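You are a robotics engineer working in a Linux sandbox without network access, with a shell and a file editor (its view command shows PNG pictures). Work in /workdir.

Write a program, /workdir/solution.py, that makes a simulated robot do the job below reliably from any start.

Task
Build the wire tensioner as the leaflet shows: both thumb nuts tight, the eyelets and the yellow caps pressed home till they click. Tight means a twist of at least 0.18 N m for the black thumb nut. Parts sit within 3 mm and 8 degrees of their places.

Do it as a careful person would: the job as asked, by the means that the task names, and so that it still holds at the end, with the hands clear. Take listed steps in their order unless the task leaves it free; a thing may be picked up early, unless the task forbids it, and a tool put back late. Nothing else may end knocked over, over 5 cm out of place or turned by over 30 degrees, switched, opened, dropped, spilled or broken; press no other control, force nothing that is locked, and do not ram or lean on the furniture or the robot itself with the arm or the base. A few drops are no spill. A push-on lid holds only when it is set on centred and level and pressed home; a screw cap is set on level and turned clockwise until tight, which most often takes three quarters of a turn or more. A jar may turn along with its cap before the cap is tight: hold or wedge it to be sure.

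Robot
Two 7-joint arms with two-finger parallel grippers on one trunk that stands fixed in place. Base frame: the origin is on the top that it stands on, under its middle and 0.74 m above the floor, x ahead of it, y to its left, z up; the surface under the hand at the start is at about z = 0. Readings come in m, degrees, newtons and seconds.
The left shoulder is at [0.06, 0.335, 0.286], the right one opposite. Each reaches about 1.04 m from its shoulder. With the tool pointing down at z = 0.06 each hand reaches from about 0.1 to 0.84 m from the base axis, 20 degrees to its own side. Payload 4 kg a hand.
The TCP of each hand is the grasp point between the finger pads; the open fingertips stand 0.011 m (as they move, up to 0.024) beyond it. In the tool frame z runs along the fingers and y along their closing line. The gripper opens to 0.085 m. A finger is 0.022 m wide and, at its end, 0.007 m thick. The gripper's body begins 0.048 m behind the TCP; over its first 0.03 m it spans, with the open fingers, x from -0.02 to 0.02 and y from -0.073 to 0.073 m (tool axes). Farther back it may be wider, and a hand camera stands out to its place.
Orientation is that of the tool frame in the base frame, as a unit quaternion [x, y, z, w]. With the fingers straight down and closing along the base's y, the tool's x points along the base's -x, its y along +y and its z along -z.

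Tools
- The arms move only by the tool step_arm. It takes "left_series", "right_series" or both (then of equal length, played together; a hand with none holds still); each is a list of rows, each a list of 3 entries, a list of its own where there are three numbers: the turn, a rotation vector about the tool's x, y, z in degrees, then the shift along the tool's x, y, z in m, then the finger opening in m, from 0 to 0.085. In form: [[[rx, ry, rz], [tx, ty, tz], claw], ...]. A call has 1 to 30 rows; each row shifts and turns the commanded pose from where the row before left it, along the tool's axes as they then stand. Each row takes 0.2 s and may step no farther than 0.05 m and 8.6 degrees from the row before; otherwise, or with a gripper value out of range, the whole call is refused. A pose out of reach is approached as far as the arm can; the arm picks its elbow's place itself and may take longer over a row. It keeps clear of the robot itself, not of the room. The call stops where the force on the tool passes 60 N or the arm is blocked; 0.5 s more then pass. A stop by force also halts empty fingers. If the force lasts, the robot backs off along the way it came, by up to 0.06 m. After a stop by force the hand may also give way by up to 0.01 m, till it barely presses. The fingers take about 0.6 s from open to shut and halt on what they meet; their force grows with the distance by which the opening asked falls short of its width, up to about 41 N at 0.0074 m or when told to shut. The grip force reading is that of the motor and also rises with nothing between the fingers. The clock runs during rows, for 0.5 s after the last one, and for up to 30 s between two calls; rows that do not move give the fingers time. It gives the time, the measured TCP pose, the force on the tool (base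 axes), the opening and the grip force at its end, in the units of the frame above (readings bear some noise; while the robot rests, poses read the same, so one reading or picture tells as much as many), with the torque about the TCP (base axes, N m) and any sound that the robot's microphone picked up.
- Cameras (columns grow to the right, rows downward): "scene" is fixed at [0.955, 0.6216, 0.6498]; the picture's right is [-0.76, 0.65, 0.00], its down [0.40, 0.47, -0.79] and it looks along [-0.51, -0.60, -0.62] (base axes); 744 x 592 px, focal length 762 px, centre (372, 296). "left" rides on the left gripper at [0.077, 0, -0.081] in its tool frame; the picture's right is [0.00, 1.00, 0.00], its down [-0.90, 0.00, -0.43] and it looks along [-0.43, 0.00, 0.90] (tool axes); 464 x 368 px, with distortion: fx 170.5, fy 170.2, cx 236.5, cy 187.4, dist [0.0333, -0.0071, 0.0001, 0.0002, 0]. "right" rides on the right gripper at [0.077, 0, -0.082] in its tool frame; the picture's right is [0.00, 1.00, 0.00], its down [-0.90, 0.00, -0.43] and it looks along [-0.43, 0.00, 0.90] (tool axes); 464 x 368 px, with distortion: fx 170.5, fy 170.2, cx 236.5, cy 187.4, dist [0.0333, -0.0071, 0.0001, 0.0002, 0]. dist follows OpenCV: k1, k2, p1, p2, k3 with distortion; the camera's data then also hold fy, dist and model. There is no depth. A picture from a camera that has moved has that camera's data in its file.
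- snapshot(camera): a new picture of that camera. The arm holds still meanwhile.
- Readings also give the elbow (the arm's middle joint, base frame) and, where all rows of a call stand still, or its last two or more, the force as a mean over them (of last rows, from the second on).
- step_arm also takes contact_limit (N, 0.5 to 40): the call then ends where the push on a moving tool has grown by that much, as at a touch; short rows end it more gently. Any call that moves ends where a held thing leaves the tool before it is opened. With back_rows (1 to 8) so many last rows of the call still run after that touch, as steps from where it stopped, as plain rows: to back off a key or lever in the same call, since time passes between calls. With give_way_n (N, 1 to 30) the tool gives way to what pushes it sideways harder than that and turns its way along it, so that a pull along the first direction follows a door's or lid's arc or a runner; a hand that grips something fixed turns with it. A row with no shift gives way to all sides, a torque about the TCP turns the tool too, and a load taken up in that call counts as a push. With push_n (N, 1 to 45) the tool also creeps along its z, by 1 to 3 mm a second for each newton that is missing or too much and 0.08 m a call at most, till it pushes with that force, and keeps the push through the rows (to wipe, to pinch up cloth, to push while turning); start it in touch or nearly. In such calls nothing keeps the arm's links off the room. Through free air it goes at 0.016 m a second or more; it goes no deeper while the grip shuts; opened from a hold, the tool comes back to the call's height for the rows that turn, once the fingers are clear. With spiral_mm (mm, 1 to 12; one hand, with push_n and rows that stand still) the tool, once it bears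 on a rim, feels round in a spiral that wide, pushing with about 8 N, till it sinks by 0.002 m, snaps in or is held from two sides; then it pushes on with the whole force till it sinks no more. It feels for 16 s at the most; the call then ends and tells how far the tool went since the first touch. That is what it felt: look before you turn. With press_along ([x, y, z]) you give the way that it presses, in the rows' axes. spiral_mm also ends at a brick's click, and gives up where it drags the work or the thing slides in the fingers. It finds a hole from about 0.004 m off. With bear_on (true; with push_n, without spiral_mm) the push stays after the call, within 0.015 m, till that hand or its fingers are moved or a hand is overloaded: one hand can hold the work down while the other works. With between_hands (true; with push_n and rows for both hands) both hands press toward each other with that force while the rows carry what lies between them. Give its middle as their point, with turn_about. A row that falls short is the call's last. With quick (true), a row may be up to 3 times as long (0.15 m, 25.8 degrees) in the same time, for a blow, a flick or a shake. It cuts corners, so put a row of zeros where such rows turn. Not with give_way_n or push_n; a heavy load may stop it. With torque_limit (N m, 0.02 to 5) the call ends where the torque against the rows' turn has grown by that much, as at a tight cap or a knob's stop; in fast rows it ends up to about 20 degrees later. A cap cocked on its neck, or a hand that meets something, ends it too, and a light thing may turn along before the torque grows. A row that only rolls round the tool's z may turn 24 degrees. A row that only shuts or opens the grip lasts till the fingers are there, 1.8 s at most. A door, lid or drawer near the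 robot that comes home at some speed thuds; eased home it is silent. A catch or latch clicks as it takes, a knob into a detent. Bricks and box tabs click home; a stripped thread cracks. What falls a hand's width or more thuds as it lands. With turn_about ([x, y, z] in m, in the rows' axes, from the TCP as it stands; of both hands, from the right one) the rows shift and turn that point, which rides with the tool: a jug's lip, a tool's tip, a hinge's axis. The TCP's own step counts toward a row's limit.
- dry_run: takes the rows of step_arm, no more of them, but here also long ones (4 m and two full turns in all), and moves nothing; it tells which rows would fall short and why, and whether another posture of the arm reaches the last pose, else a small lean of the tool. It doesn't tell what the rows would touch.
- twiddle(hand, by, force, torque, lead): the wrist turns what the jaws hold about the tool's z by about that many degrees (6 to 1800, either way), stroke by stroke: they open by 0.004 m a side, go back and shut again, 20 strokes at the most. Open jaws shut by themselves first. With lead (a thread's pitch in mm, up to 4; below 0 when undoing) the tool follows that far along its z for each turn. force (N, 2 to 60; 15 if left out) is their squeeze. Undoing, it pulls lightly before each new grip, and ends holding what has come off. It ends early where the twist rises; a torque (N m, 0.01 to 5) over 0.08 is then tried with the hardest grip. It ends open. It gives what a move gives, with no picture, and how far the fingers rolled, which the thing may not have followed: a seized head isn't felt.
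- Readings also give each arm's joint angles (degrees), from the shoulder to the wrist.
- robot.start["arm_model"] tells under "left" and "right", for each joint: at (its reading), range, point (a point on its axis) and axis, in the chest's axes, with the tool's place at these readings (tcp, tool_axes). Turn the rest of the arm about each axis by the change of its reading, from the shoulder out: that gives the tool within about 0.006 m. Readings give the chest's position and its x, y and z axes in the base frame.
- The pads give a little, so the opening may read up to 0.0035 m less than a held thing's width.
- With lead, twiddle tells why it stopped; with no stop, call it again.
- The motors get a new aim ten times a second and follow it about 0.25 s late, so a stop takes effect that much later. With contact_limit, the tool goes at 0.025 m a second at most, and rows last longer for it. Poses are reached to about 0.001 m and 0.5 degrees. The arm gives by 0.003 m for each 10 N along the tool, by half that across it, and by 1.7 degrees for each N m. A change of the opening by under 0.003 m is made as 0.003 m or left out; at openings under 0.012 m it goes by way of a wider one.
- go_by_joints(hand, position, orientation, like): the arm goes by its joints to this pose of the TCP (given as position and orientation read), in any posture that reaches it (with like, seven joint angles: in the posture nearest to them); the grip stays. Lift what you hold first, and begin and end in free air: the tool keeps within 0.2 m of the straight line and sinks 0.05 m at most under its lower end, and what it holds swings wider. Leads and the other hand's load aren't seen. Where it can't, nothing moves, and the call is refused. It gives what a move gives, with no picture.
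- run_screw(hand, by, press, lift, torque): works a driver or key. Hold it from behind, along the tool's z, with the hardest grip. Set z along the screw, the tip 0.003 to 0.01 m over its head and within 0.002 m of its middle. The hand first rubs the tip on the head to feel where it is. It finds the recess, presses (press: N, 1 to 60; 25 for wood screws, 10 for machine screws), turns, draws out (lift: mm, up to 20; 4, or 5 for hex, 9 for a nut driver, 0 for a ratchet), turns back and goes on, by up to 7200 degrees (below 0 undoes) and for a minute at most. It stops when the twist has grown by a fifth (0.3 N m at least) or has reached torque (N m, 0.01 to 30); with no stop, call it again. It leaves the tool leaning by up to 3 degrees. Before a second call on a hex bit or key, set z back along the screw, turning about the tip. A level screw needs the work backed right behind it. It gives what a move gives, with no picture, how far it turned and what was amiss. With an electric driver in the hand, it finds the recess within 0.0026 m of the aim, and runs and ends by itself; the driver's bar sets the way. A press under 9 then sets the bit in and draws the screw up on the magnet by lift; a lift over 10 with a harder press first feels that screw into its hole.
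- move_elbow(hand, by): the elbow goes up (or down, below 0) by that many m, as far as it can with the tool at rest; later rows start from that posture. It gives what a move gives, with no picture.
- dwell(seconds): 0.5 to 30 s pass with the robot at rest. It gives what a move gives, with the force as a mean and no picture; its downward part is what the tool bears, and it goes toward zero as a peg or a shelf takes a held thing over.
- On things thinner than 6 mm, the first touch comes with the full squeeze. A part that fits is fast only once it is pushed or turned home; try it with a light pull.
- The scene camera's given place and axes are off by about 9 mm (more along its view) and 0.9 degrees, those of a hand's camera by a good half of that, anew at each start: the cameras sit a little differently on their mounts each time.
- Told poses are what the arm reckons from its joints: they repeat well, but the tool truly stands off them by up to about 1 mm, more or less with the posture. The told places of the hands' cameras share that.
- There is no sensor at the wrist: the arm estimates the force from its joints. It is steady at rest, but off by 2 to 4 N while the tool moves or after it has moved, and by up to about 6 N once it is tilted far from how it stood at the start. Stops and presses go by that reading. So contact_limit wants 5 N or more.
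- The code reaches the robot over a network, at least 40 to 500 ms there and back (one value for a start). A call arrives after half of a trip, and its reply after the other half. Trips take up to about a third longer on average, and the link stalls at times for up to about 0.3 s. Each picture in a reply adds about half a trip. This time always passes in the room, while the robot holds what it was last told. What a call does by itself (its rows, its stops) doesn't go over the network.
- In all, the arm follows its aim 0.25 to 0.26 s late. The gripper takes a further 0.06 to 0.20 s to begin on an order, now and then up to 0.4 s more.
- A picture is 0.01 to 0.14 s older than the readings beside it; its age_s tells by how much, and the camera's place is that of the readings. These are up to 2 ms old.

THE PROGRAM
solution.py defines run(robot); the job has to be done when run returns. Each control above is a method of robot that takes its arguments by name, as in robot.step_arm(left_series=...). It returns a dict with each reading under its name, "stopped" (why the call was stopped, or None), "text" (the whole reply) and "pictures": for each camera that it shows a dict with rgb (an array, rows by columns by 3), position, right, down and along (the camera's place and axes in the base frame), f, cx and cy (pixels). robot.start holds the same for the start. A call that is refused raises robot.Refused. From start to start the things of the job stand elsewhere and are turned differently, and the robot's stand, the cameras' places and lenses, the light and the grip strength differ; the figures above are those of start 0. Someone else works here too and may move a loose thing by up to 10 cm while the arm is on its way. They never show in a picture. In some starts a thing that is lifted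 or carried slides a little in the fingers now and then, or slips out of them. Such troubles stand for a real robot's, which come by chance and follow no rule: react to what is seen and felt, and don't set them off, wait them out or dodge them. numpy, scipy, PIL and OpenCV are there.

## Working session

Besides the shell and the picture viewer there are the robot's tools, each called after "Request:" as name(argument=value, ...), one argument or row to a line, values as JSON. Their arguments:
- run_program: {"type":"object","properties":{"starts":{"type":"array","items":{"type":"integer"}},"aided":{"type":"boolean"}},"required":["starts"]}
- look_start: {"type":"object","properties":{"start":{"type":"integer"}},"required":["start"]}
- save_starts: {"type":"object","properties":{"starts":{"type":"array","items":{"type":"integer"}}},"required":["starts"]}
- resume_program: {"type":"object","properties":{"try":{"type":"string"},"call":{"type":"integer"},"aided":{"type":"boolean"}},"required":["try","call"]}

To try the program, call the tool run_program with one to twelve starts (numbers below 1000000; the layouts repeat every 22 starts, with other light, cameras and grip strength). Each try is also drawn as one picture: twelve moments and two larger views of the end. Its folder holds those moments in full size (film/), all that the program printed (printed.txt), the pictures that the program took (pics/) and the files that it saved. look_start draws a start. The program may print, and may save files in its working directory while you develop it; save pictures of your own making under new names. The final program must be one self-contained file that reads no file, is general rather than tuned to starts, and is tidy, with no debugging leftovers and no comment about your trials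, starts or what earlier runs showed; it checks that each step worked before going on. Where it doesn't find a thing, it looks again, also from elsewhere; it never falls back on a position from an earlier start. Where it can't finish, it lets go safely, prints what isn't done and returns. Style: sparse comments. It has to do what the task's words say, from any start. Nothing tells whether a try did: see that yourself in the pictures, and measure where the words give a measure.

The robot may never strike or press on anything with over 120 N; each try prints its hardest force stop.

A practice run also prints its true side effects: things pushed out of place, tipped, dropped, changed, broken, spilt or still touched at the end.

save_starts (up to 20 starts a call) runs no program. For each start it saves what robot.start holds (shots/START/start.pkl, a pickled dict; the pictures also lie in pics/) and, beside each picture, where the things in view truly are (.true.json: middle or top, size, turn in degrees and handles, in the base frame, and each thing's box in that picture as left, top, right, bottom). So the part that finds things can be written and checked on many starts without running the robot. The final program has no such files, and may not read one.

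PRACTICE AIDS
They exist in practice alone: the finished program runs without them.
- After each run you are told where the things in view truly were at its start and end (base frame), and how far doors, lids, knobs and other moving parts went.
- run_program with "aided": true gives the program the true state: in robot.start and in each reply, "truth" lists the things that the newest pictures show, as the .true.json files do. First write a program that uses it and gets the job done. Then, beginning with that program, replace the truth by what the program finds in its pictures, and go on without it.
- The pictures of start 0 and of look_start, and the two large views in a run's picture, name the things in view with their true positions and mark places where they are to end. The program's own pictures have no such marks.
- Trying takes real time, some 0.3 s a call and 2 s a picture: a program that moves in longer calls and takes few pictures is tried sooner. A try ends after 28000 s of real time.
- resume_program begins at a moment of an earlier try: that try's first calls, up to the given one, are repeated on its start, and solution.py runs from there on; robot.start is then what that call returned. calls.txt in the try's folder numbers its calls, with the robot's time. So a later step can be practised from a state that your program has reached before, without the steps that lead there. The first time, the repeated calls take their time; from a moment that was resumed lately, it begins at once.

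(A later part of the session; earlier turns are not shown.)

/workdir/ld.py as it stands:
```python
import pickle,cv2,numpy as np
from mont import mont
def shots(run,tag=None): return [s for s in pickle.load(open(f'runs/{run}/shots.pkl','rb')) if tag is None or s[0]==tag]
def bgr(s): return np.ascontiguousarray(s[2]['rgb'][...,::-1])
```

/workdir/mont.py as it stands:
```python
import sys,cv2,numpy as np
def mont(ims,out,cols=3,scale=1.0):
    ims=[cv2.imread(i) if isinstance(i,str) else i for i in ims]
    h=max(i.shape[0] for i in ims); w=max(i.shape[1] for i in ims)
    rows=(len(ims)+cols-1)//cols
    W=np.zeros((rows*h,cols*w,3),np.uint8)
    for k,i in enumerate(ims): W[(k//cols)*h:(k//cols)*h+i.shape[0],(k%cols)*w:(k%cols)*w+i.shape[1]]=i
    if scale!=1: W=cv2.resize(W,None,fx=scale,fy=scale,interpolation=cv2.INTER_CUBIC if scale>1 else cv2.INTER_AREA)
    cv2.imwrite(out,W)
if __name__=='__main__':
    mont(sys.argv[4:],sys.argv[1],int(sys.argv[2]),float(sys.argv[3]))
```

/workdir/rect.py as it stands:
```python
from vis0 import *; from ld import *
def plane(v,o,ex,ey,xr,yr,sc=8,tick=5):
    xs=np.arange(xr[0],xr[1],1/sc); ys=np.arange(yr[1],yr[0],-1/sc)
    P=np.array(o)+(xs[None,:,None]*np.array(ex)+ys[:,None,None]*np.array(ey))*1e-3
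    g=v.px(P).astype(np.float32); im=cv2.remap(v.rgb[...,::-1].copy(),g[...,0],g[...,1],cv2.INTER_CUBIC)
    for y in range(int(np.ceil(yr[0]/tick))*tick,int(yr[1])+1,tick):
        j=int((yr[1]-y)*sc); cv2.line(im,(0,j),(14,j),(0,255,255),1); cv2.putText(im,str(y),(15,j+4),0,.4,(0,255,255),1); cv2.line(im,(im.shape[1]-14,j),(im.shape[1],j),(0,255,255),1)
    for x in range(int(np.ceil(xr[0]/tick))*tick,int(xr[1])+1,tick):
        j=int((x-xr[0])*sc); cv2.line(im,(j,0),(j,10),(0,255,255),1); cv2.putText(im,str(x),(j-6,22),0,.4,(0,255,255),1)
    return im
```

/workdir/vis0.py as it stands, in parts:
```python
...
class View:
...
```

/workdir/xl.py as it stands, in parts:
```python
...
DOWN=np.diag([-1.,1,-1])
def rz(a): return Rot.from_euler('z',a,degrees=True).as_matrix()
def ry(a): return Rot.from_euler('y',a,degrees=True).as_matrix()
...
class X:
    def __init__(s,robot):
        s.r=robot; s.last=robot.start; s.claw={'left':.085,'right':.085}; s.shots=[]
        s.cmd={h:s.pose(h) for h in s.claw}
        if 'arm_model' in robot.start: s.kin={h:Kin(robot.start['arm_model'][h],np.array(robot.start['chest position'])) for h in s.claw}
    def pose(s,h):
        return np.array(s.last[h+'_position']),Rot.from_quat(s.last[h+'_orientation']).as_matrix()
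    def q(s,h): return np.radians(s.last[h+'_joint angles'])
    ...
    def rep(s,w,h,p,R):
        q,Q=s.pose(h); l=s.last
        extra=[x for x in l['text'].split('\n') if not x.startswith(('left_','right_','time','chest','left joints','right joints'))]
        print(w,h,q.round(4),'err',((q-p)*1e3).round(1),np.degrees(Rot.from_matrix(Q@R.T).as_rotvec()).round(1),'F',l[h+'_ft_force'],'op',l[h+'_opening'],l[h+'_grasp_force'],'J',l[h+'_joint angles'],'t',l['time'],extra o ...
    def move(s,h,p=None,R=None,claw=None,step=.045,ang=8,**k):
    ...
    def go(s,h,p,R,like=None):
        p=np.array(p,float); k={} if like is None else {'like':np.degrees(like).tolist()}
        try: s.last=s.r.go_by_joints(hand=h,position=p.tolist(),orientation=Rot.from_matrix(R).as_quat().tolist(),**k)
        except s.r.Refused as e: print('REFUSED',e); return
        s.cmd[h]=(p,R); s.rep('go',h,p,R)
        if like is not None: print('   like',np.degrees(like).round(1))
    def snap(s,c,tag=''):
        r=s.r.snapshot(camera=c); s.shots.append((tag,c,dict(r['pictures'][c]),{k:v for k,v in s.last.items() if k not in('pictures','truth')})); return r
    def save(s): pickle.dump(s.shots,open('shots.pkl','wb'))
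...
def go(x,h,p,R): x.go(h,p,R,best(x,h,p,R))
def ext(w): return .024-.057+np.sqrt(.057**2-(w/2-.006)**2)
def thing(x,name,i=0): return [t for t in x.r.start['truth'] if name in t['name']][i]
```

```bash
cd /workdir; sed -n 5,26p runs/006_start11/printed.txt | sed 's/J \[[^]]*\]//' | cut -c1-330 | awk 'NR%3==2'; grep -E "op 0.0[0-9]* (2[0-9]|3[0-9]|4[0-9])" runs/006_start11/printed.txt | sed 's/.*op/op/; s/J \[.*//' | uniq | awk '{print}' | tr '\n' ';'; python3 -c "
from ld import *
S=[s for s in shots('006_start11') if s[1]=='scene']; print([s[0] for s in S])
mont([bgr(s)[126:466,202:542] for s in S if s[0][0]!='g' and s[0]!='arm'],'v/a.png',5,1.1)
mont([bgr(s) for s in S if s[0][0]=='g'][1:],'v/b.png',2,.9)"
```

```text
move left [0.5502 0.2998 0.0106] err [ 0.2 -0.2 10.6] [ 0.   0.1 -0.1] F [-1.2, 1.2, 2.1] op 0.0851 0.1  t 9.8 ["stopped in row 16 (left hand): the force on the tool changed by as much as was asked; the commanded pose now lies on the row's line, as far along as the tool got"]
move left [0.5498 0.3006 0.0196] err [-0.2  0.6 19.6] [-0.  -0.  -0.1] F [-0.1, 0.8, 2.5] op 0.0563 0.3  t 14.5 ["stopped in row 11 (left hand): the force on the tool changed by as much as was asked; the commanded pose now lies on the row's line, as far along as the tool got"]
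move left [0.55   0.2997 0.0229] err [ 0.  -0.3 22.9] [-0.  -0.1  0.1] F [-0.7, 1.2, 1.8] op 0.0363 0.3  t 18.7 ["stopped in row 9 (left hand): the force on the tool changed by as much as was asked; the commanded pose now lies on the row's line, as far along as the tool got"]
move left [0.5505 0.3    0.0242] err [ 0.5  0.  24.2] [0. 0. 0.] F [0.2, -0.8, 1.5] op 0.0165 0.1  t 23.1 ["stopped in row 9 (left hand): the force on the tool changed by as much as was asked; the commanded pose now lies on the row's line, as far along as the tool got"]
move left [0.5494 0.3003 0.0238] err [-0.6  0.3 23.8] [0. 0. 0.] F [-0.5, 0.6, 2.5] op 0.0 28.2  t 27.2 ["stopped in row 9 (left hand): the force on the tool changed by as much as was asked; the commanded pose now lies on the row's line, as far along as the tool got"]
go left [0.8448 0.4459 0.4242] err [-0.3  0.5 -0.1] [-0.  -0.1  0. ] F [0.2, -0.2, 1.9] op 0.0 28.5  t 37.7 
   like [-32.1  61.8  -3.6  39.4  91.1 -79.  134.7]
op 0.0 28.0 ;opped in row 9 (left hand): the force on the tool changed by as much as was asked; the commanded pose now lies on the row's line, as far along as the tool got"];op 0.0 28.0 ;op 0.0 28.7 ;op 0.0 28.5 ;op 0.0 28.4 ;op 0.022 38.6 ;op 0.022 38.8 ;op 0.022 39.0 ;op 0.022 38.8 ;op 0.022 39.1 ;op 0.0156 38.6 ;op 0.0156 38.5 ;op 0.0156 38.9 ;op 0.0156 38.6 ;op 0.0255 38.7 ;op 0.0255 39.2 ;op 0.0255 39.0 ;op 0.0317 38.8 ;op 0.0317 39.0 ;op 0.0317 38.9 ;op 0.0312 39.0 ;op 0.0557 39.2 ;op 0.0557 39.0 ;op 0.0557 38.7 ;op 0.0557 38.5 ;op 0.0 30.0 ;op 0.0 29.4 ;op 0.0 29.7 ;op 0.0 30.1 ;['g0', 'g0', 'g0', 'g40', 'g85', 'eyelet', 'eyelet', 'cap', 'cap', 'nut', 'nut', 'pulley', 'pulley', 'wheel', 'wheel', 'arm', 'arm']
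```

View /workdir/v/a.png

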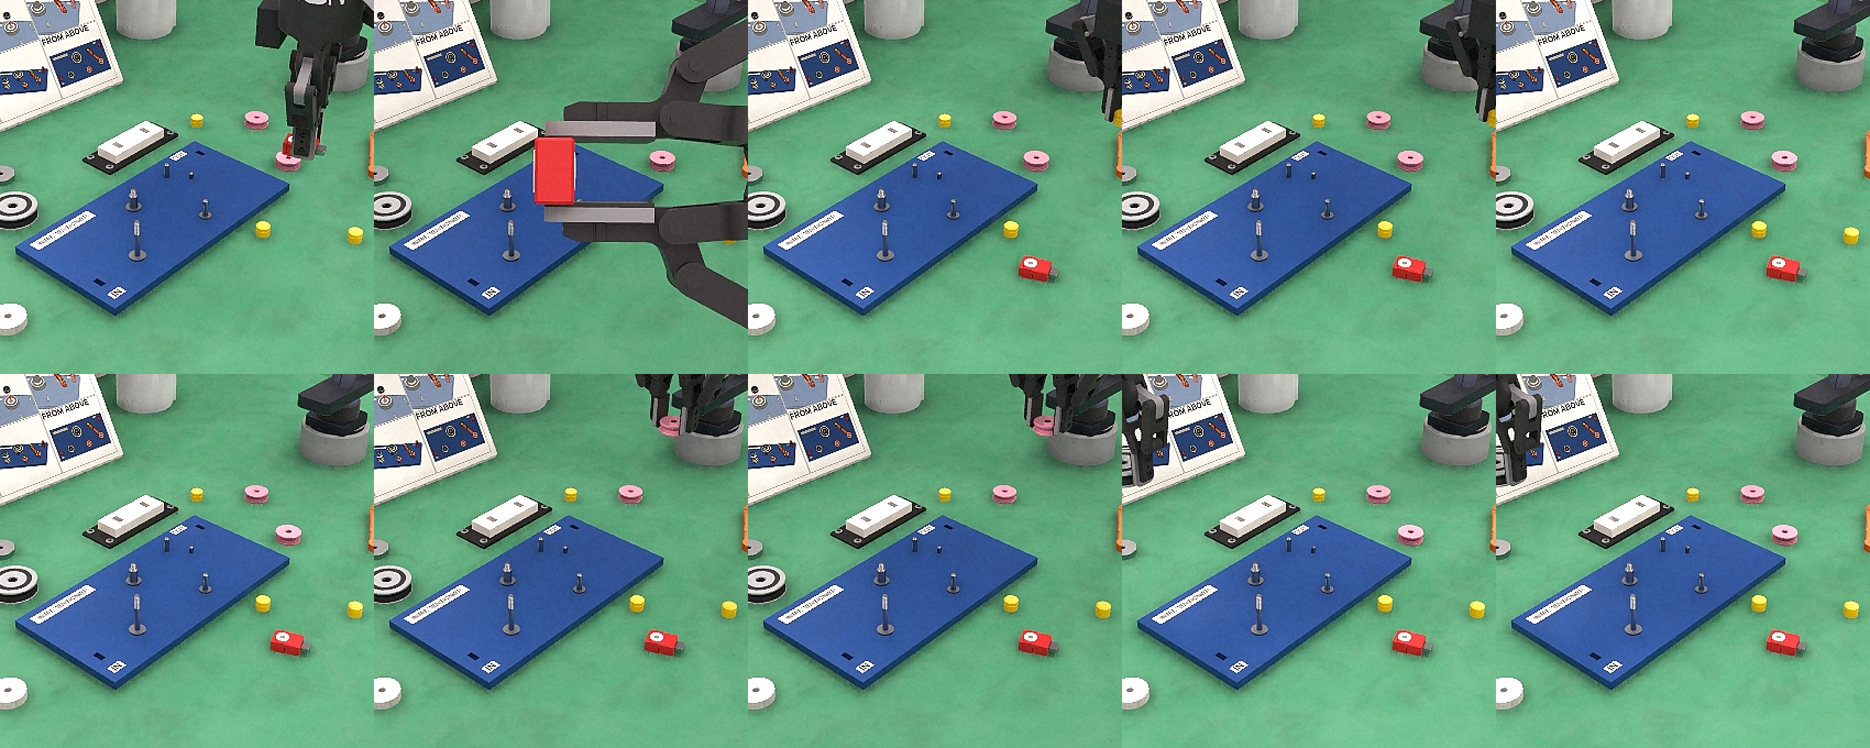

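View /workdir/v/b.png

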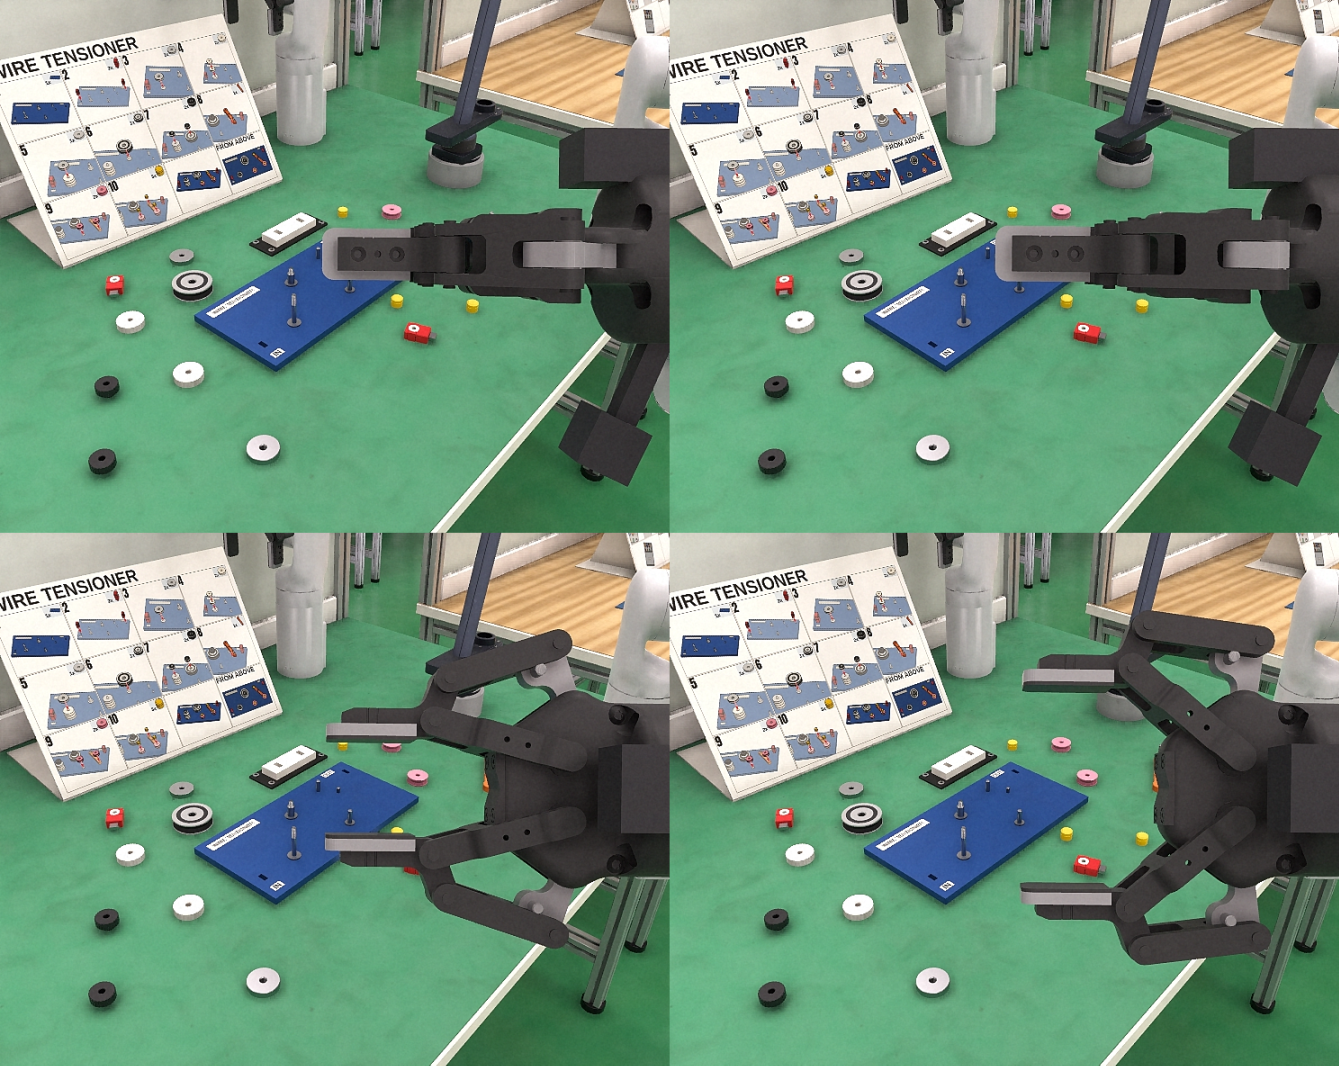

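```bash
cd /workdir; python3 - <<'E'
from rect import *
cal,pl=pickle.load(open('cal11.pkl','rb')); S=shots('004_start11'); print([s[0] for s in S]); V={s[0]:View(s[2],cal) for s in S if s[1]=='left'}
H={s[0]:View(s[2],cal) for s in shots('006_start11') if s[1]=='left'}
def top(v,c,yaw,z,xr,yr,sc=8):
    R=rz(yaw); return plane(v,[c[0]-.0007,c[1]-.0011,z+.0005],R[:,0],R[:,1],xr,yr,sc)
a=np.hstack([top(V['arm'],(.16,.168),-150,z,(-58,58),(-18,18),7) for z in(.008,.0)])
b=np.hstack([top(V['eyelet'],(.427,.222),111,z,(-29,29),(-22,22),7) for z in(.0125,.009)]+[top(H['eyelet_h'],(.427,.222),111,z,(-29,29),(-22,22),7) for z in(.0125,.009)])
c=np.hstack([top(H[k],c,0,z,(-29,29),(-29,29),7) for k,c,z in[('cap_h',(.33,.24),.014),('nut_h',(.754,.009),.016),('pulley_h',(.251,.094),.012),('wheel_h',(.554,-.077),.016)]])
cv2.imwrite('v/a.png',np.vstack([a,b,c]))
E
```

```text
['', 'plate', 'post', 'eyelet', 'closed', 'arm', '']
```

View /workdir/v/a.png

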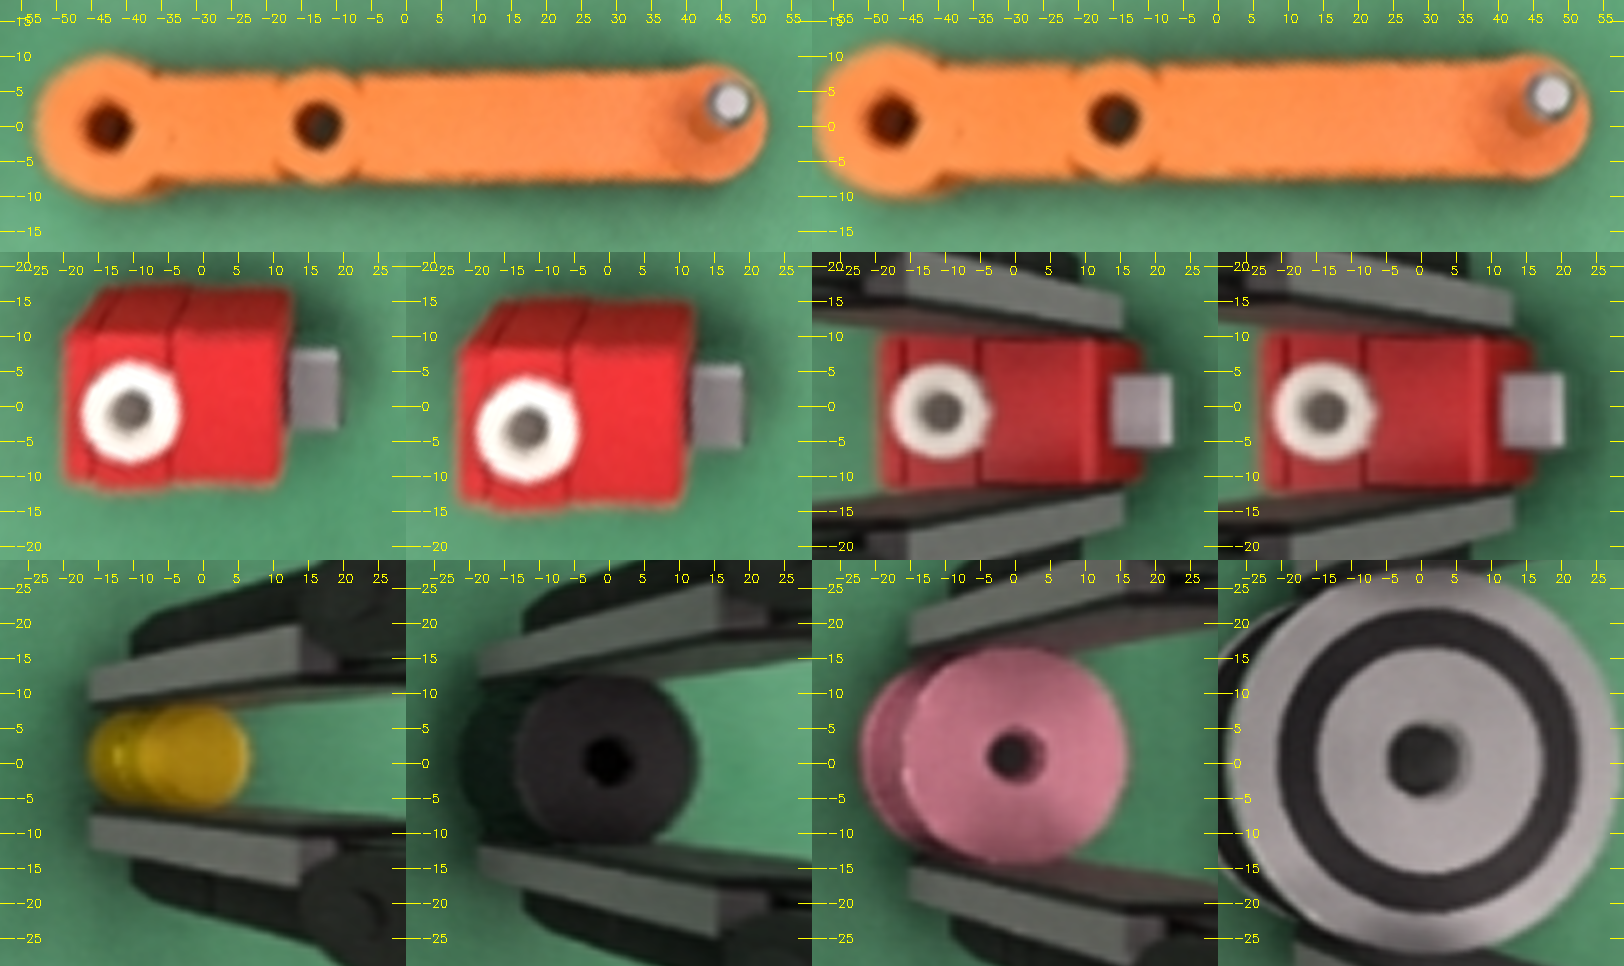

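```bash
cd /workdir; sed -i "s/,'J',l\[h+'_joint angles'\],'t'/,'T',l[h+'_wrist_torque'],'t'/; s/        if like is not None: print('   like'.*//" xl.py; sed -i "s/extra=\[x for x in/extra=[x.replace('the force on the tool changed by as much as was asked; the commanded pose now lies on the row\\\\'s line, as far along as the tool got','TOUCH') for x in/" xl.py
cat > e4h.py <<'E'
PL=np.array([.4493,.0539,0.0005]); PR=rz(179.93); OFF=np.array([-.0007,-.0011,0]); Z=np.array([0,0,1.])
def pl(x,y,z): return PL+PR@np.array([x,y,z])*1e-3
def still(x,h,n,**k):
    x.last=x.r.step_arm(**{h+'_series':[[[0,0,0],[0,0,0],x.claw[h]]]*n},**k); p,R=x.cmd[h]; x.rep('still',h,p,R); x.cmd[h]=x.pose(h); return x.last
def tr(x,name):
    r=x.r.snapshot(camera='scene'); print([(t['centre'],t['yaw'],t['tilt']) for t in r['truth'] if name in t['name']])
def pick(x,h,name,i,w,R=DOWN):
    t=thing(x,name,i); c=np.array(t['centre'])+OFF; c[2]=0
    p=c+Z*(.0015+.011*abs(R[2,0]))-R[:,2]*ext(w)
    x.move(h,claw=w+.012); go(x,h,p+Z*.09,R); x.move(h,p+Z*.01); x.move(h,p,step=.005); x.move(h,claw=0); off=x.pose(h)[0]-c; x.move(h,p+Z*.09); return off
E
cat > e4.py <<'E'
def run(robot):
    x=X(robot); h='left'
    go(x,'right',[.3,-.25,.3],DOWN)
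    t=thing(x,'eyelet',0); c=np.array(t['centre'])+OFF; c[2]=.007; E=rz(t['yaw'])
    G=DOWN@ry(55); G=rz(180)@G
    R=E@G; print(R.round(2))
    p=c+E@[.0023,0,.004]-R[:,2]*ext(.022)
    x.move(h,claw=.04); go(x,h,p+Z*.08,R); x.snap(h,'e'); x.move(h,p+Z*.01); x.move(h,p,step=.005,contact_limit=8); x.snap(h,'e'); x.move(h,claw=0); x.snap(h,'e')
    g=E.T@(x.pose(h)[0]-c); g[1]=0
    x.move(h,p+Z*.1); x.snap(h,'e')
    E2=np.array([[0,0,-1],[0,-1,0],[-1,0,0.]]).T; print(np.linalg.det(E2))
    R=E2@G; print(R.round(2)); p=pl(-132,-35,12+12)+E2@g
    go(x,h,p+Z*.08,R); x.move(h,p+Z*.012); x.snap(h,'e'); tr(x,'eyelet')
    x.move(h,p-Z*.002,step=.002,contact_limit=6); x.snap(h,'e'); tr(x,'eyelet')
    still(x,h,8,push_n=10,spiral_mm=3,press_along=(R.T@-Z).tolist()); tr(x,'eyelet')
    still(x,h,8,push_n=30,press_along=(R.T@-Z).tolist()); x.snap(h,'e'); tr(x,'eyelet')
    x.move(h,claw=.04); x.move(h,p+Z*.08); x.snap(h,'e'); tr(x,'eyelet')
    for name,i,z in[('disc',1,14),('pad',0,22),('pad',1,32),('disc',0,42)]:
        off=pick(x,h,name,i,.036); off[1]=0
        x.move(h,pl(-75,-35,75)+off); x.move(h,pl(-75,-35,62)+off); x.snap(h,'d')
        if name=='pad':
            for dy in(.5,1,1.5,2,3):
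                print('dy',dy*(1 if i else -1))
                x.move(h,pl(-75,-35+dy*(1 if i else -1),62)+off); x.move(h,pl(-75,-35+dy*(1 if i else -1),48)+off,step=.002,contact_limit=6); x.move(h,pl(-75,-35+dy*(1 if i else -1),62)+off,step=.005)
            x.move(h,pl(-75,-35,62)+off)
        x.move(h,pl(-75,-35,z-2)+off,step=.004,contact_limit=6)
        if x.pose(h)[0][2]>(z+4)*1e-3+off[2]:
            still(x,h,5,push_n=8,spiral_mm=3)
        x.move(h,claw=.05); x.move(h,pl(-75,-35,75)+off); tr(x,name)
    x.save()
E
cat xl.py e4h.py e4.py > solution.py
```

```text
(no output)
```

Request:
run_program(
  starts=[11],
  aided=true,
)

```text
start 11: the program ran to its end; ended at 207 s after 115 calls; force stops 0; side effects: none; picture: runs/007_start11/film.png
truly, at the start (base frame, m): tensioner plate middle [0.45, 0.055, 0.029], turned 180.0 degrees; steel pressure disc middle [0.514, -0.15, 0.004], turned -68.0 degrees; white wiper pad middle [0.675, 0.058, 0.005], turned -124.0 degrees; white wiper pad middle [0.66, -0.077, 0.005], turned -31.0 degrees; steel pressure disc middle [0.698, 0.207, 0.004], turned -180.0 degrees; tension wheel middle [0.554, -0.077, 0.008], turned -6.0 degrees; orange dancer arm middle [0.16, 0.168, 0.016], turned -150.0 degrees; pink guide pulley middle [0.251, 0.094, 0.006], turned -50.0 degrees; pink guide pulley middle [0.194, 0.001, 0.006], turned -73.0 degrees; black thumb nut middle [0.754, 0.009, 0.008], turned 72.0 degrees; black thumb nut middle [0.822, 0.099, 0.008], turned -39.0 degrees; yellow retaining cap middle [0.25, -0.058, 0.007], turned -165.0 degrees; yellow retaining cap middle [0.33, 0.24, 0.007], turned 75.0 degrees; yellow retaining cap middle [0.39, 0.157, 0.007], turned -174.0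 degrees; red wire eyelet middle [0.427, 0.222, 0.007], turned 111.0 degrees; red wire eyelet middle [0.627, -0.156, 0.007], turned 51.0 degrees
truly, at the end (base frame, m): tensioner plate middle [0.448, 0.056, 0.029], turned -179.0 degrees; steel pressure disc middle [0.523, 0.091, 0.046], turned -70.0 degrees; white wiper pad middle [0.523, 0.091, 0.027], turned -120.0 degrees; white wiper pad middle [0.523, 0.091, 0.037], turned -29.0 degrees; steel pressure disc middle [0.523, 0.091, 0.018], turned 180.0 degrees; tension wheel middle [0.554, -0.077, 0.008], turned -6.0 degrees; orange dancer arm middle [0.16, 0.168, 0.016], turned -150.0 degrees; pink guide pulley middle [0.251, 0.094, 0.006], turned -50.0 degrees; pink guide pulley middle [0.194, 0.001, 0.006], turned -73.0 degrees; black thumb nut middle [0.754, 0.009, 0.008], turned 72.0 degrees; black thumb nut middle [0.822, 0.099, 0.008], turned -39.0 degrees; yellow retaining cap middle [0.25, -0.058, 0.007], turned -165.0 degrees; yellow retaining cap middle [0.33, 0.24, 0.007], turned 75.0 degrees; yellow retaining cap middle [0.39, 0.157, 0.007], turned -174.0 degrees; red wire eyelet middle [0.58, 0.091, 0.023], turned -179.0 degrees; red wire eyelet middle [0.627, -0.156, 0.007], turned 51.0 degrees
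36.5 T [0.03, -0.08, 0.02] t 184.0 ['the left tool went since the first touch: [-0.0027, 0.0018, -0.0016]', 'stopped in row 5 (left hand): it sank and bears again, or is held from two sides; the commanded pose is now the measured one']
move left [0.5207 0.0906 0.0816] err [ 0.   0.  -0.1] [0. 0. 0.] F [-0.3, 0.2, 0.2] op 0.0504 0.1 T [0.01, -0.09, 0.02] t 185.2 
move left [0.5234 0.0886 0.1005] err [-0.  -0.2  0.3] [0. 0. 0.] F [-1.0, -0.5, 0.3] op 0.0504 0.1 T [0.08, -0.08, -0.09] t 186.0 
[([0.523, 0.091, 0.027], -120.0, 0), ([0.523, 0.091, 0.037], -29.0, 0)]
move left [0.5234 0.0886 0.1001] err [-0.  -0.2 -0.1] [0. 0. 0.] F [-1.1, -0.5, 0.4] op 0.0473 0.0 T [0.07, -0.09, -0.1] t 186.9 
go left [ 0.5136 -0.1513  0.115 ] err [ 0.3 -0.2  0.8] [0.3 0.  0.2] F [-1.9, 0.9, 0.0] op 0.0473 0.0 T [-0.08, -0.36, 0.03] t 190.6 
move left [ 0.5133 -0.1519  0.035 ] err [ 0.  -0.8  0.8] [0.2 0.  0.1] F [-0.3, 1.8, 0.9] op 0.0473 0.0 T [-0.18, -0.06, 0.13] t 191.5 
move left [ 0.5132 -0.1512  0.0247] err [-0.1 -0.1  0.5] [0.3 0.1 0.1] F [-1.2, 0.2, 1.6] op 0.0473 0.0 T [0.08, -0.18, 0.0] t 192.7 
move left [ 0.5136 -0.1515  0.0249] err [ 0.3 -0.4  0.7] [-0.1 -0.2  0.1] F [-1.3, 0.3, 2.6] op 0.0356 39.0 T [-0.05, -0.2, -0.01] t 194.4 
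move left [ 0.5135 -0.1511  0.1145] err [ 0.2 -0.   0.3] [ 0.  -0.3  0.1] F [-0.2, 0.1, 0.1] op 0.0356 38.3 T [-0.03, 0.04, 0.05] t 195.6 
move left [0.5242 0.0887 0.1006] err [-0.4 -0.1  0.2] [-0.1  0.   0.1] F [-0.6, 0.4, 0.1] op 0.0356 39.1 T [-0.16, -0.07, 0.12] t 197.3 
move left [0.5248 0.0888 0.0875] err [ 0.2 -0.   0.1] [0.1 0.  0.1] F [-1.5, 0.7, 2.0] op 0.0356 38.8 T [-0.11, -0.33, -0.11] t 198.1 
move left [0.5249 0.0888 0.0828] err [ 0.3 -0.  17.4] [0.1 0.1 0.1] F [-1.0, 0.2, 0.8] op 0.0356 39.2 T [-0.09, -0.24, -0.06] t 199.6 ['stopped in row 4 (left hand): TOUCH']
still left [0.5223 0.0908 0.0664] err [ -2.6   2.  -16.4] [-0.5 -0.7  0.1] F [-0.8, 0.8, 0.8] op 0.0352 39.1 T [0.0, -0.05, 0.03] t 205.5 ['the left tool went since the first touch: [-0.003, 0.0023, -0.0164]', 'stopped in row 5 (left hand): it sank and bears again, or is held from two sides; the commanded pose is now the measured one']
move left [0.5224 0.0908 0.0662] err [ 0.1  0.  -0.2] [0. 0. 0.] F [-0.3, 0.4, 0.6] op 0.0504 0.0 T [0.0, -0.03, 0.04] t 206.5 
move left [0.5253 0.0889 0.1003] err [ 0.7  0.1 -0.1] [ 0.  -0.1 -0.1] F [-1.4, 1.1, 0.6] op 0.0504 0.0 T [-0.13, -0.33, 0.16] t 207.2 
[([0.523, 0.091, 0.046], -70.0, 0), ([0.523, 0.091, 0.018], 180.0, 0)]
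```

```bash
cd /workdir; sed 's/ left / /; s/; the commanded pose is now the measured one//; s/ (left hand)//; s/  */ /g' runs/007_start11/printed.txt | sed -n '5,45p' | sed 's/ T \[[^]]*\]//' | cut -c1-260; echo; grep -A2 '^dy' runs/007_start11/printed.txt | grep -v '^--' | awk 'NR%3!=2' | sed 's/ T \[.*//; s/.*err//' | paste - -; python3 -c "
from ld import *
S=shots('007_start11','e')
mont([bgr(s)[110:290,136:336] for s in S],'v/a.png',4,2.2)"
```

```text
move [0.4647 0.2816 0.2857] err [-0.1 0. -0.1] [0. 0. 0.] F [-0.1, -0.1, 0.1] op 0.0396 0.1 t 3.3 
go [0.4325 0.205 0.1049] err [0. 0.1 0.3] [0. 0.4 0. ] F [0.1, 2.5, 0.4] op 0.04 0.1 t 19.4 
move [0.4321 0.2051 0.0344] err [-0.4 0.2 -0.2] [ 0.1 0.3 -0. ] F [-0.5, 2.0, 0.5] op 0.04 0.0 t 20.6 
move [0.4324 0.2052 0.0242] err [-0.1 0.3 -0.4] [-0.1 0.1 0. ] F [-1.0, 1.6, 0.4] op 0.0396 0.0 t 21.8 
move [0.4324 0.2051 0.0245] err [-0.1 0.2 -0.1] [-0.1 0.1 0. ] F [-1.2, 1.4, 0.7] op 0.022 38.3 t 23.0 
move [0.4321 0.2045 0.125 ] err [-0.4 -0.4 0.4] [-0.2 0.2 0.1] F [0.1, 1.7, 0.6] op 0.022 38.9 t 24.4 
1.0
[[-0.82 0. 0.57]
 [ 0. 1. 0. ]
 [-0.57 0. -0.82]]
go [0.5638 0.0883 0.1214] err [-0. -0.4 -0. ] [-0.1 -0. -0. ] F [-0.1, 1.2, -0.6] op 0.022 38.8 t 30.2 
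move [0.5637 0.0891 0.0537] err [-0.1 0.4 0.3] [-0.1 -0. -0. ] F [0.4, 1.2, -1.6] op 0.022 38.6 t 31.2 
[([0.581, 0.09, 0.036], -180.0, 6), ([0.627, -0.156, 0.007], 51.0, 90)]
move [0.564 0.089 0.0496] err [ 0.2 0.3 10.2] [-0.1 -0. -0. ] F [-0.1, 1.4, 1.1] op 0.022 38.4 t 32.9 ['stopped in row 4: TOUCH']
[([0.582, 0.09, 0.032], -180.0, 6), ([0.627, -0.156, 0.007], 51.0, 90)]
still [0.5621 0.0892 0.0427] err [-1.9 0.2 -6.9] [ 0. -5.1 0.6] F [1.6, 0.2, 0.6] op 0.022 38.9 t 47.5 ['the left tool went since the first touch: [-0.0018, 0.0003, -0.0066]', 'stopped in row 8: it sank and bears again, or is held from two sides']
[([0.581, 0.09, 0.027], -179.0, 1), ([0.627, -0.156, 0.007], 51.0, 90)]
still [0.562 0.0885 0.0387] err [-0.1 -0.7 -4. ] [-0.1 -1. 0.2] F [-13.0, 5.2, 28.6] op 0.022 38.9 t 49.8 ['heard: snap']
[([0.581, 0.09, 0.023], -179.0, 0), ([0.627, -0.156, 0.007], 51.0, 90)]
move [0.5622 0.0884 0.0386] err [ 0.2 -0.1 -0.1] [-0. 0.1 0.1] F [0.9, 1.5, -1.1] op 0.04 0.1 t 51.6 
move [0.5672 0.0894 0.107 ] err [ 3.4 0.7 -14.4] [-0.2 1. -0.1] F [1.2, 0.7, -0.6] op 0.04 0.1 t 52.9 
[([0.581, 0.09, 0.023], -179.0, 0), ([0.627, -0.156, 0.007], 51.0, 90)]
move [0.5674 0.089 0.1068] err [ 3.6 0.3 -14.6] [-0.2 0.9 0.1] F [1.5, 0.8, -0.7] op 0.048 0.1 t 54.1 
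go [0.6971 0.2062 0.114 ] err [-0.2 0.3 -0.2] [ 0. -0.2 0. ] F [-0.4, 0.1, -0.1] op 0.048 0.0 t 59.5 
move [0.6973 0.2062 0.0343] err [0. 0.3 0.1] [ 0. -0.2 -0.1] F [-0.7, 0.7, 2.6] op 0.048 0.0 t 60.5 
move [0.6971 0.2061 0.0244] err [-0.2 0.2 0.2] [ 0. -0.2 -0.1] F [-0.1, -0.4, 2.0] op 0.048 0.0 t 61.7 
move [0.6972 0.2062 0.0245] err [-0.1 0.3 0.3] [ 0. -0.2 -0.1] F [-0.1, -0.3, 1.5] op 0.0361 38.7 t 63.4 
move [0.6969 0.206 0.1145] err [-0.4 0.1 0.3] [ 0. -0.1 0. ] F [-0.6, 0.2, -1.3] op 0.0361 38.7 t 64.4 
move [0.524 0.0888 0.1004] err [-0.2 -0. 0.4] [ 0.1 -0.3 0. ] F [-0.1, 1.0, -0.2] op 0.0361 38.7 t 66.0 
move [0.5239 0.0891 0.087 ] err [-0.3 0.3 0. ] [ 0. -0.2 0. ] F [-0.6, 0.7, 0.8] op 0.0361 38.7 t 66.7 
move [0.5237 0.0896 0.0804] err [-0.5 0.8 43.4] [ 0. -0.2 -0.1] F [-1.4, 0.2, 1.6] op 0.0361 38.4 t 68.3 ['stopped in row 4: TOUCH']
still [0.5217 0.0902 0.0383] err [ -2. 0.6 -42.1] [-0.2 -1. 0.1] F [-0.6, 0.2, 0.9] op 0.0361 38.9 t 78.1 ['the left tool went since the first touch: [-0.0017, 0.0008, 0.0]', 'stopped in row 5: it sank and bears again, or is held from two sides']
move [0.5217 0.0902 0.0383] err [0. 0. 0.] [-0.1 -0. -0. ] F [-0.2, 0.3, 0.8] op 0.0499 0.1 t 79.1 
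move [0.5246 0.0888 0.1007] err [ 0.4 -0. 0.7] [-0.1 -0. -0. ] F [-1.0, -0.4, 0.5] op 0.0499 0.0 t 80.1 
[([0.514, -0.15, 0.004], -68.0, 0), ([0.523, 0.091, 0.018], -180.0, 0)]
move [0.5246 0.089 0.1003] err [0.4 0.2 0.3] [0. 0. 0.] F [-0.5, -0.2, 0.4] op 0.0499 0.1 t 81.0 
go [0.6743 0.0572 0.1142] err [ 0. 0.3 -0. ] [-0.2 0. 0.1] F [-1.6, 0.4, 0.6] op 0.0499 0.1 t 93.9 
move [0.6746 0.056 0.0346] err [ 0.3 -0.9 0.4] [-0.3 0. 0.1] F [-0.7, 0.7, 1.5] op 0.0499 0.0 t 94.9 
move [0.674 0.0565 0.0242] err [-0.3 -0.4 -0. ] [-0.3 0.1 0.1] F [-1.4, 0.4, 1.6] op 0.0499 0.1 t 96.1 
move [0.6743 0.0566 0.0248] err [ 0. -0.3 0.6] [-0.2 0. 0.1] F [-0.5, -0.2, 3.2] op 0.0253 38.8 t 97.6 
move [0.6738 0.0573 0.1142] err [-0.5 0.4 -0. ] [0. 0.1 0.1] F [-0.8, 0.9, -0.2] op 0.0253 38.5 t 98.5 

dy -0.5	 [ 0.7 -0.  10.2] [0.  0.1 0. ] F [-0.6, 0.5, 2.4] op 0.0253 38.9
dy -1	 [-1.   0.8  9. ] [0. 0. 0.] F [-0.9, 1.1, 1.0] op 0.0253 39.3
dy -1.5	 [ 0.1 -0.7 10. ] [0. 0. 0.] F [-1.2, 0.7, 1.5] op 0.0253 38.9
dy -2	 [-0.1  0.1  9.9] [0. 0. 0.] F [-1.4, 0.0, 1.7] op 0.0253 38.2
dy -3	 [0.4 0.6 9.9] [0. 0. 0.] F [-1.1, 0.6, 1.0] op 0.0253 38.8
dy 0.5	 [-0.8  0.5  9.8] [-0.1 -0.2 -0.1] F [-1.7, 0.4, 1.9] op 0.0255 36.6
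dy 1	 [0.2 0.3 9.9] [0. 0. 0.] F [-0.6, 0.5, 0.3] op 0.0255 36.9
dy 1.5	 [-0.6 -0.1  9.9] [0. 0. 0.] F [-1.2, -0.3, 1.3] op 0.0255 36.4
dy 2	 [ 0.1 -0.1 10. ] [0. 0. 0.] F [-0.6, 1.2, 1.2] op 0.0255 36.7
dy 3	 [ 0.6 -0.1 10.1] [0. 0. 0.] F [-0.4, 0.5, 1.6] op 0.0255 36.8
```

View /workdir/v/a.png

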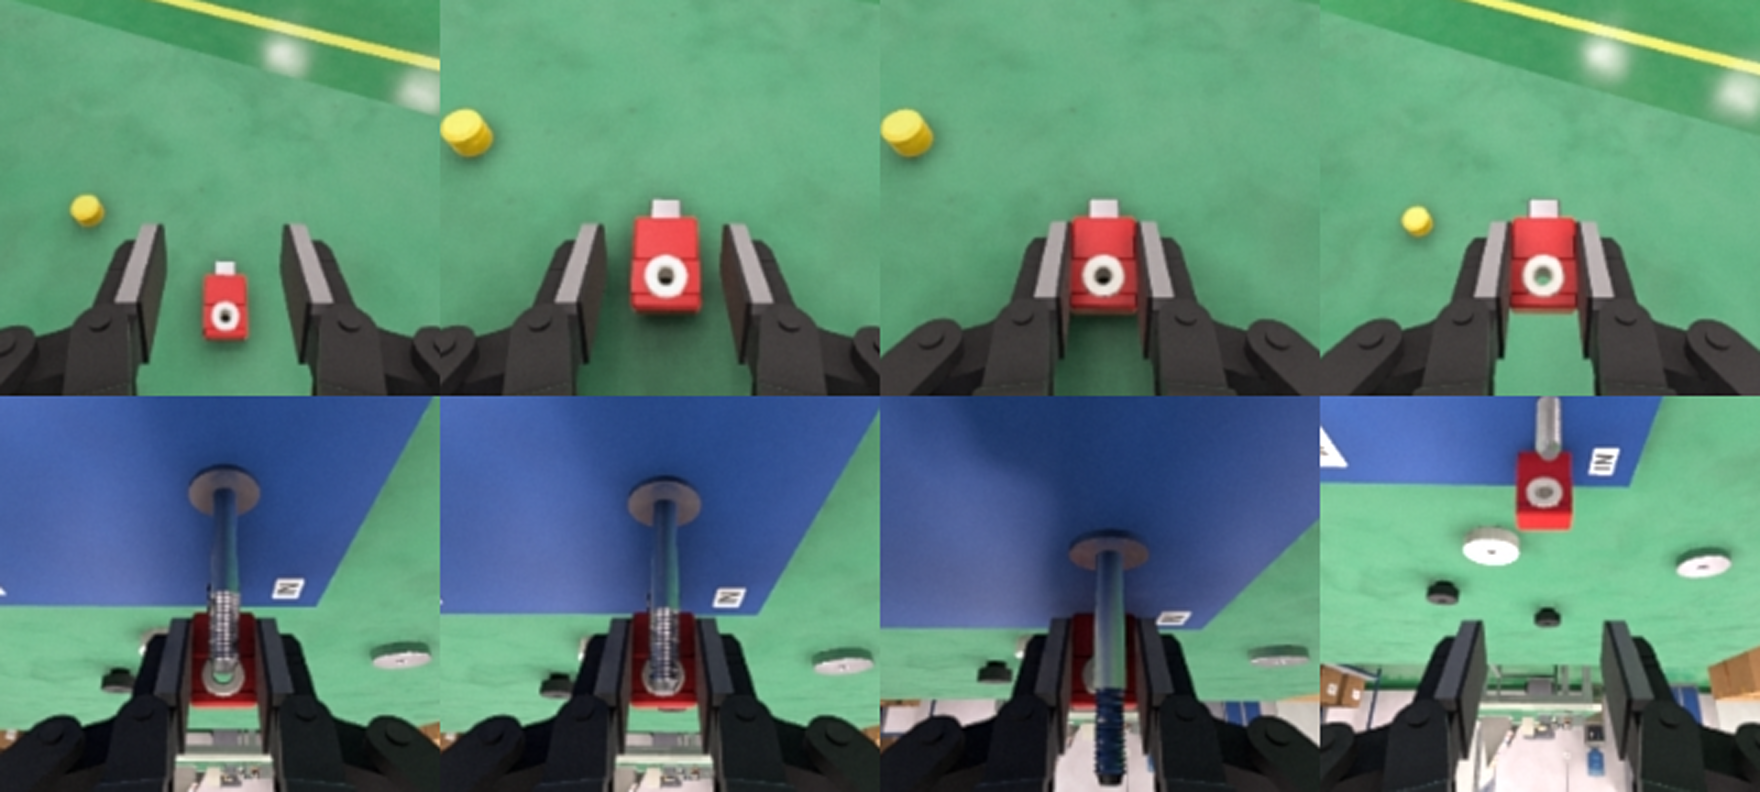

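```bash
cd /workdir; python3 - <<'E'
import pickle
st=pickle.load(open('shots/11/start.pkl','rb'))
open('am.py','w').write('AM='+repr(st['arm_model'])+'\n')
E
sed -i "s/        if 'arm_model' in robot.start: s.kin=.*/        s.kin={h:Kin(AM[h],np.array([0,0,.2858])) for h in s.claw}; s.claw={h:min(.085,robot.start[h+'_opening']) for h in s.claw}/" xl.py
python3 - <<'E'
s=open('/workdir/xl.py').read()
s=s.replace("def thing(x,name,i=0): return [t for t in x.r.start['truth'] if name in t['name']][i]","def thing(x,name,i=0): return [t for t in x.T if name in t['name']][i]")
s=s.replace("        print(w,h,q.round(4)","        if extra or w!='move' or getattr(s,'loud',0): print(w,h[0],q.round(4)")
open('/workdir/xl.py','w').write(s)
E
cat > e5.py <<'E'
PL=np.array([.4479,.0543,.0005]); PR=rz(181)
def tw(x,h,**k):
    x.last=x.r.twiddle(hand=h,**k); x.rep('twiddle',h,*x.cmd[h]); x.cmd[h]=x.pose(h); x.claw[h]=x.last[h+'_opening']
def put(x,h,name,px,py,top,z,off,R=DOWN):
    go(x,h,pl(px,py,85)+off,R); x.move(h,pl(px,py,top+3)+off); x.snap(h,name)
    x.move(h,pl(px,py,z-2)+off,step=.003,contact_limit=6); print(name,'bottom at',round((x.pose(h)[0][2]-off[2])*1e3,1))
    if x.pose(h)[0][2]>(top-3)*1e-3+off[2]:
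        still(x,h,5,push_n=8,spiral_mm=3); print(name,'bottom at',round((x.pose(h)[0][2]-off[2])*1e3,1))
    tr(x,name)
def run(robot):
    t0=time.time()
    x=X(robot); h='left'; go(x,h,[.4,.3,.3],DOWN); x.T=robot.snapshot(camera='scene')['truth']
    off=pick(x,h,'wheel',0,.056); off[1]=0
    put(x,h,'wheel',-12,30,38.5,14,off); x.move(h,claw=.07); x.move(h,x.pose(h)[0]+Z*.08)
    R=DOWN@ry(-12)
    off=pick(x,h,'nut',0,.026,R); p=np.array([.66,.1,0]); go(x,h,p+off+Z*.08,R); x.move(h,p+off); x.move(h,claw=.04); x.move(h,p+off+Z*.08)
    x.T=robot.snapshot(camera='scene')['truth']
    off=pick(x,h,'nut',0,.026); off[1]=0
    put(x,h,'nut',-75,-35,58.5,50,off)
    tw(x,h,by=360,lead=1,torque=.25); tr(x,'nut')
    tw(x,h,by=1800,lead=1,torque=.25); tr(x,'nut')
    tw(x,h,by=1800,lead=1,torque=.25); tr(x,'nut'); tr(x,'plate')
    x.move(h,claw=.04); x.move(h,x.pose(h)[0]+Z*.04); x.snap(h,'nut')
    off=pick(x,h,'pulley',0,.032); off[1]=0
    put(x,h,'pulley',30,-42,34,14,off); x.move(h,claw=.045); x.move(h,x.pose(h)[0]+Z*.08)
    off=pick(x,h,'cap',2,.016); off[1]=0
    put(x,h,'cap',30,-42,34,26,off)
    x.loud=1
    for f in(10,20,30,40):
        x.move(h,x.cmd[h][0]-Z*.015,step=.001,contact_limit=f); tr(x,'cap')
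    x.move(h,claw=.03); x.move(h,x.pose(h)[0]+Z*.04); x.snap(h,'cap'); tr(x,'cap'); tr(x,'pulley')
    x.save(); print('real',time.time()-t0)
E
cat am.py xl.py e4h.py e5.py > solution.py
```

```text
(no output)
```

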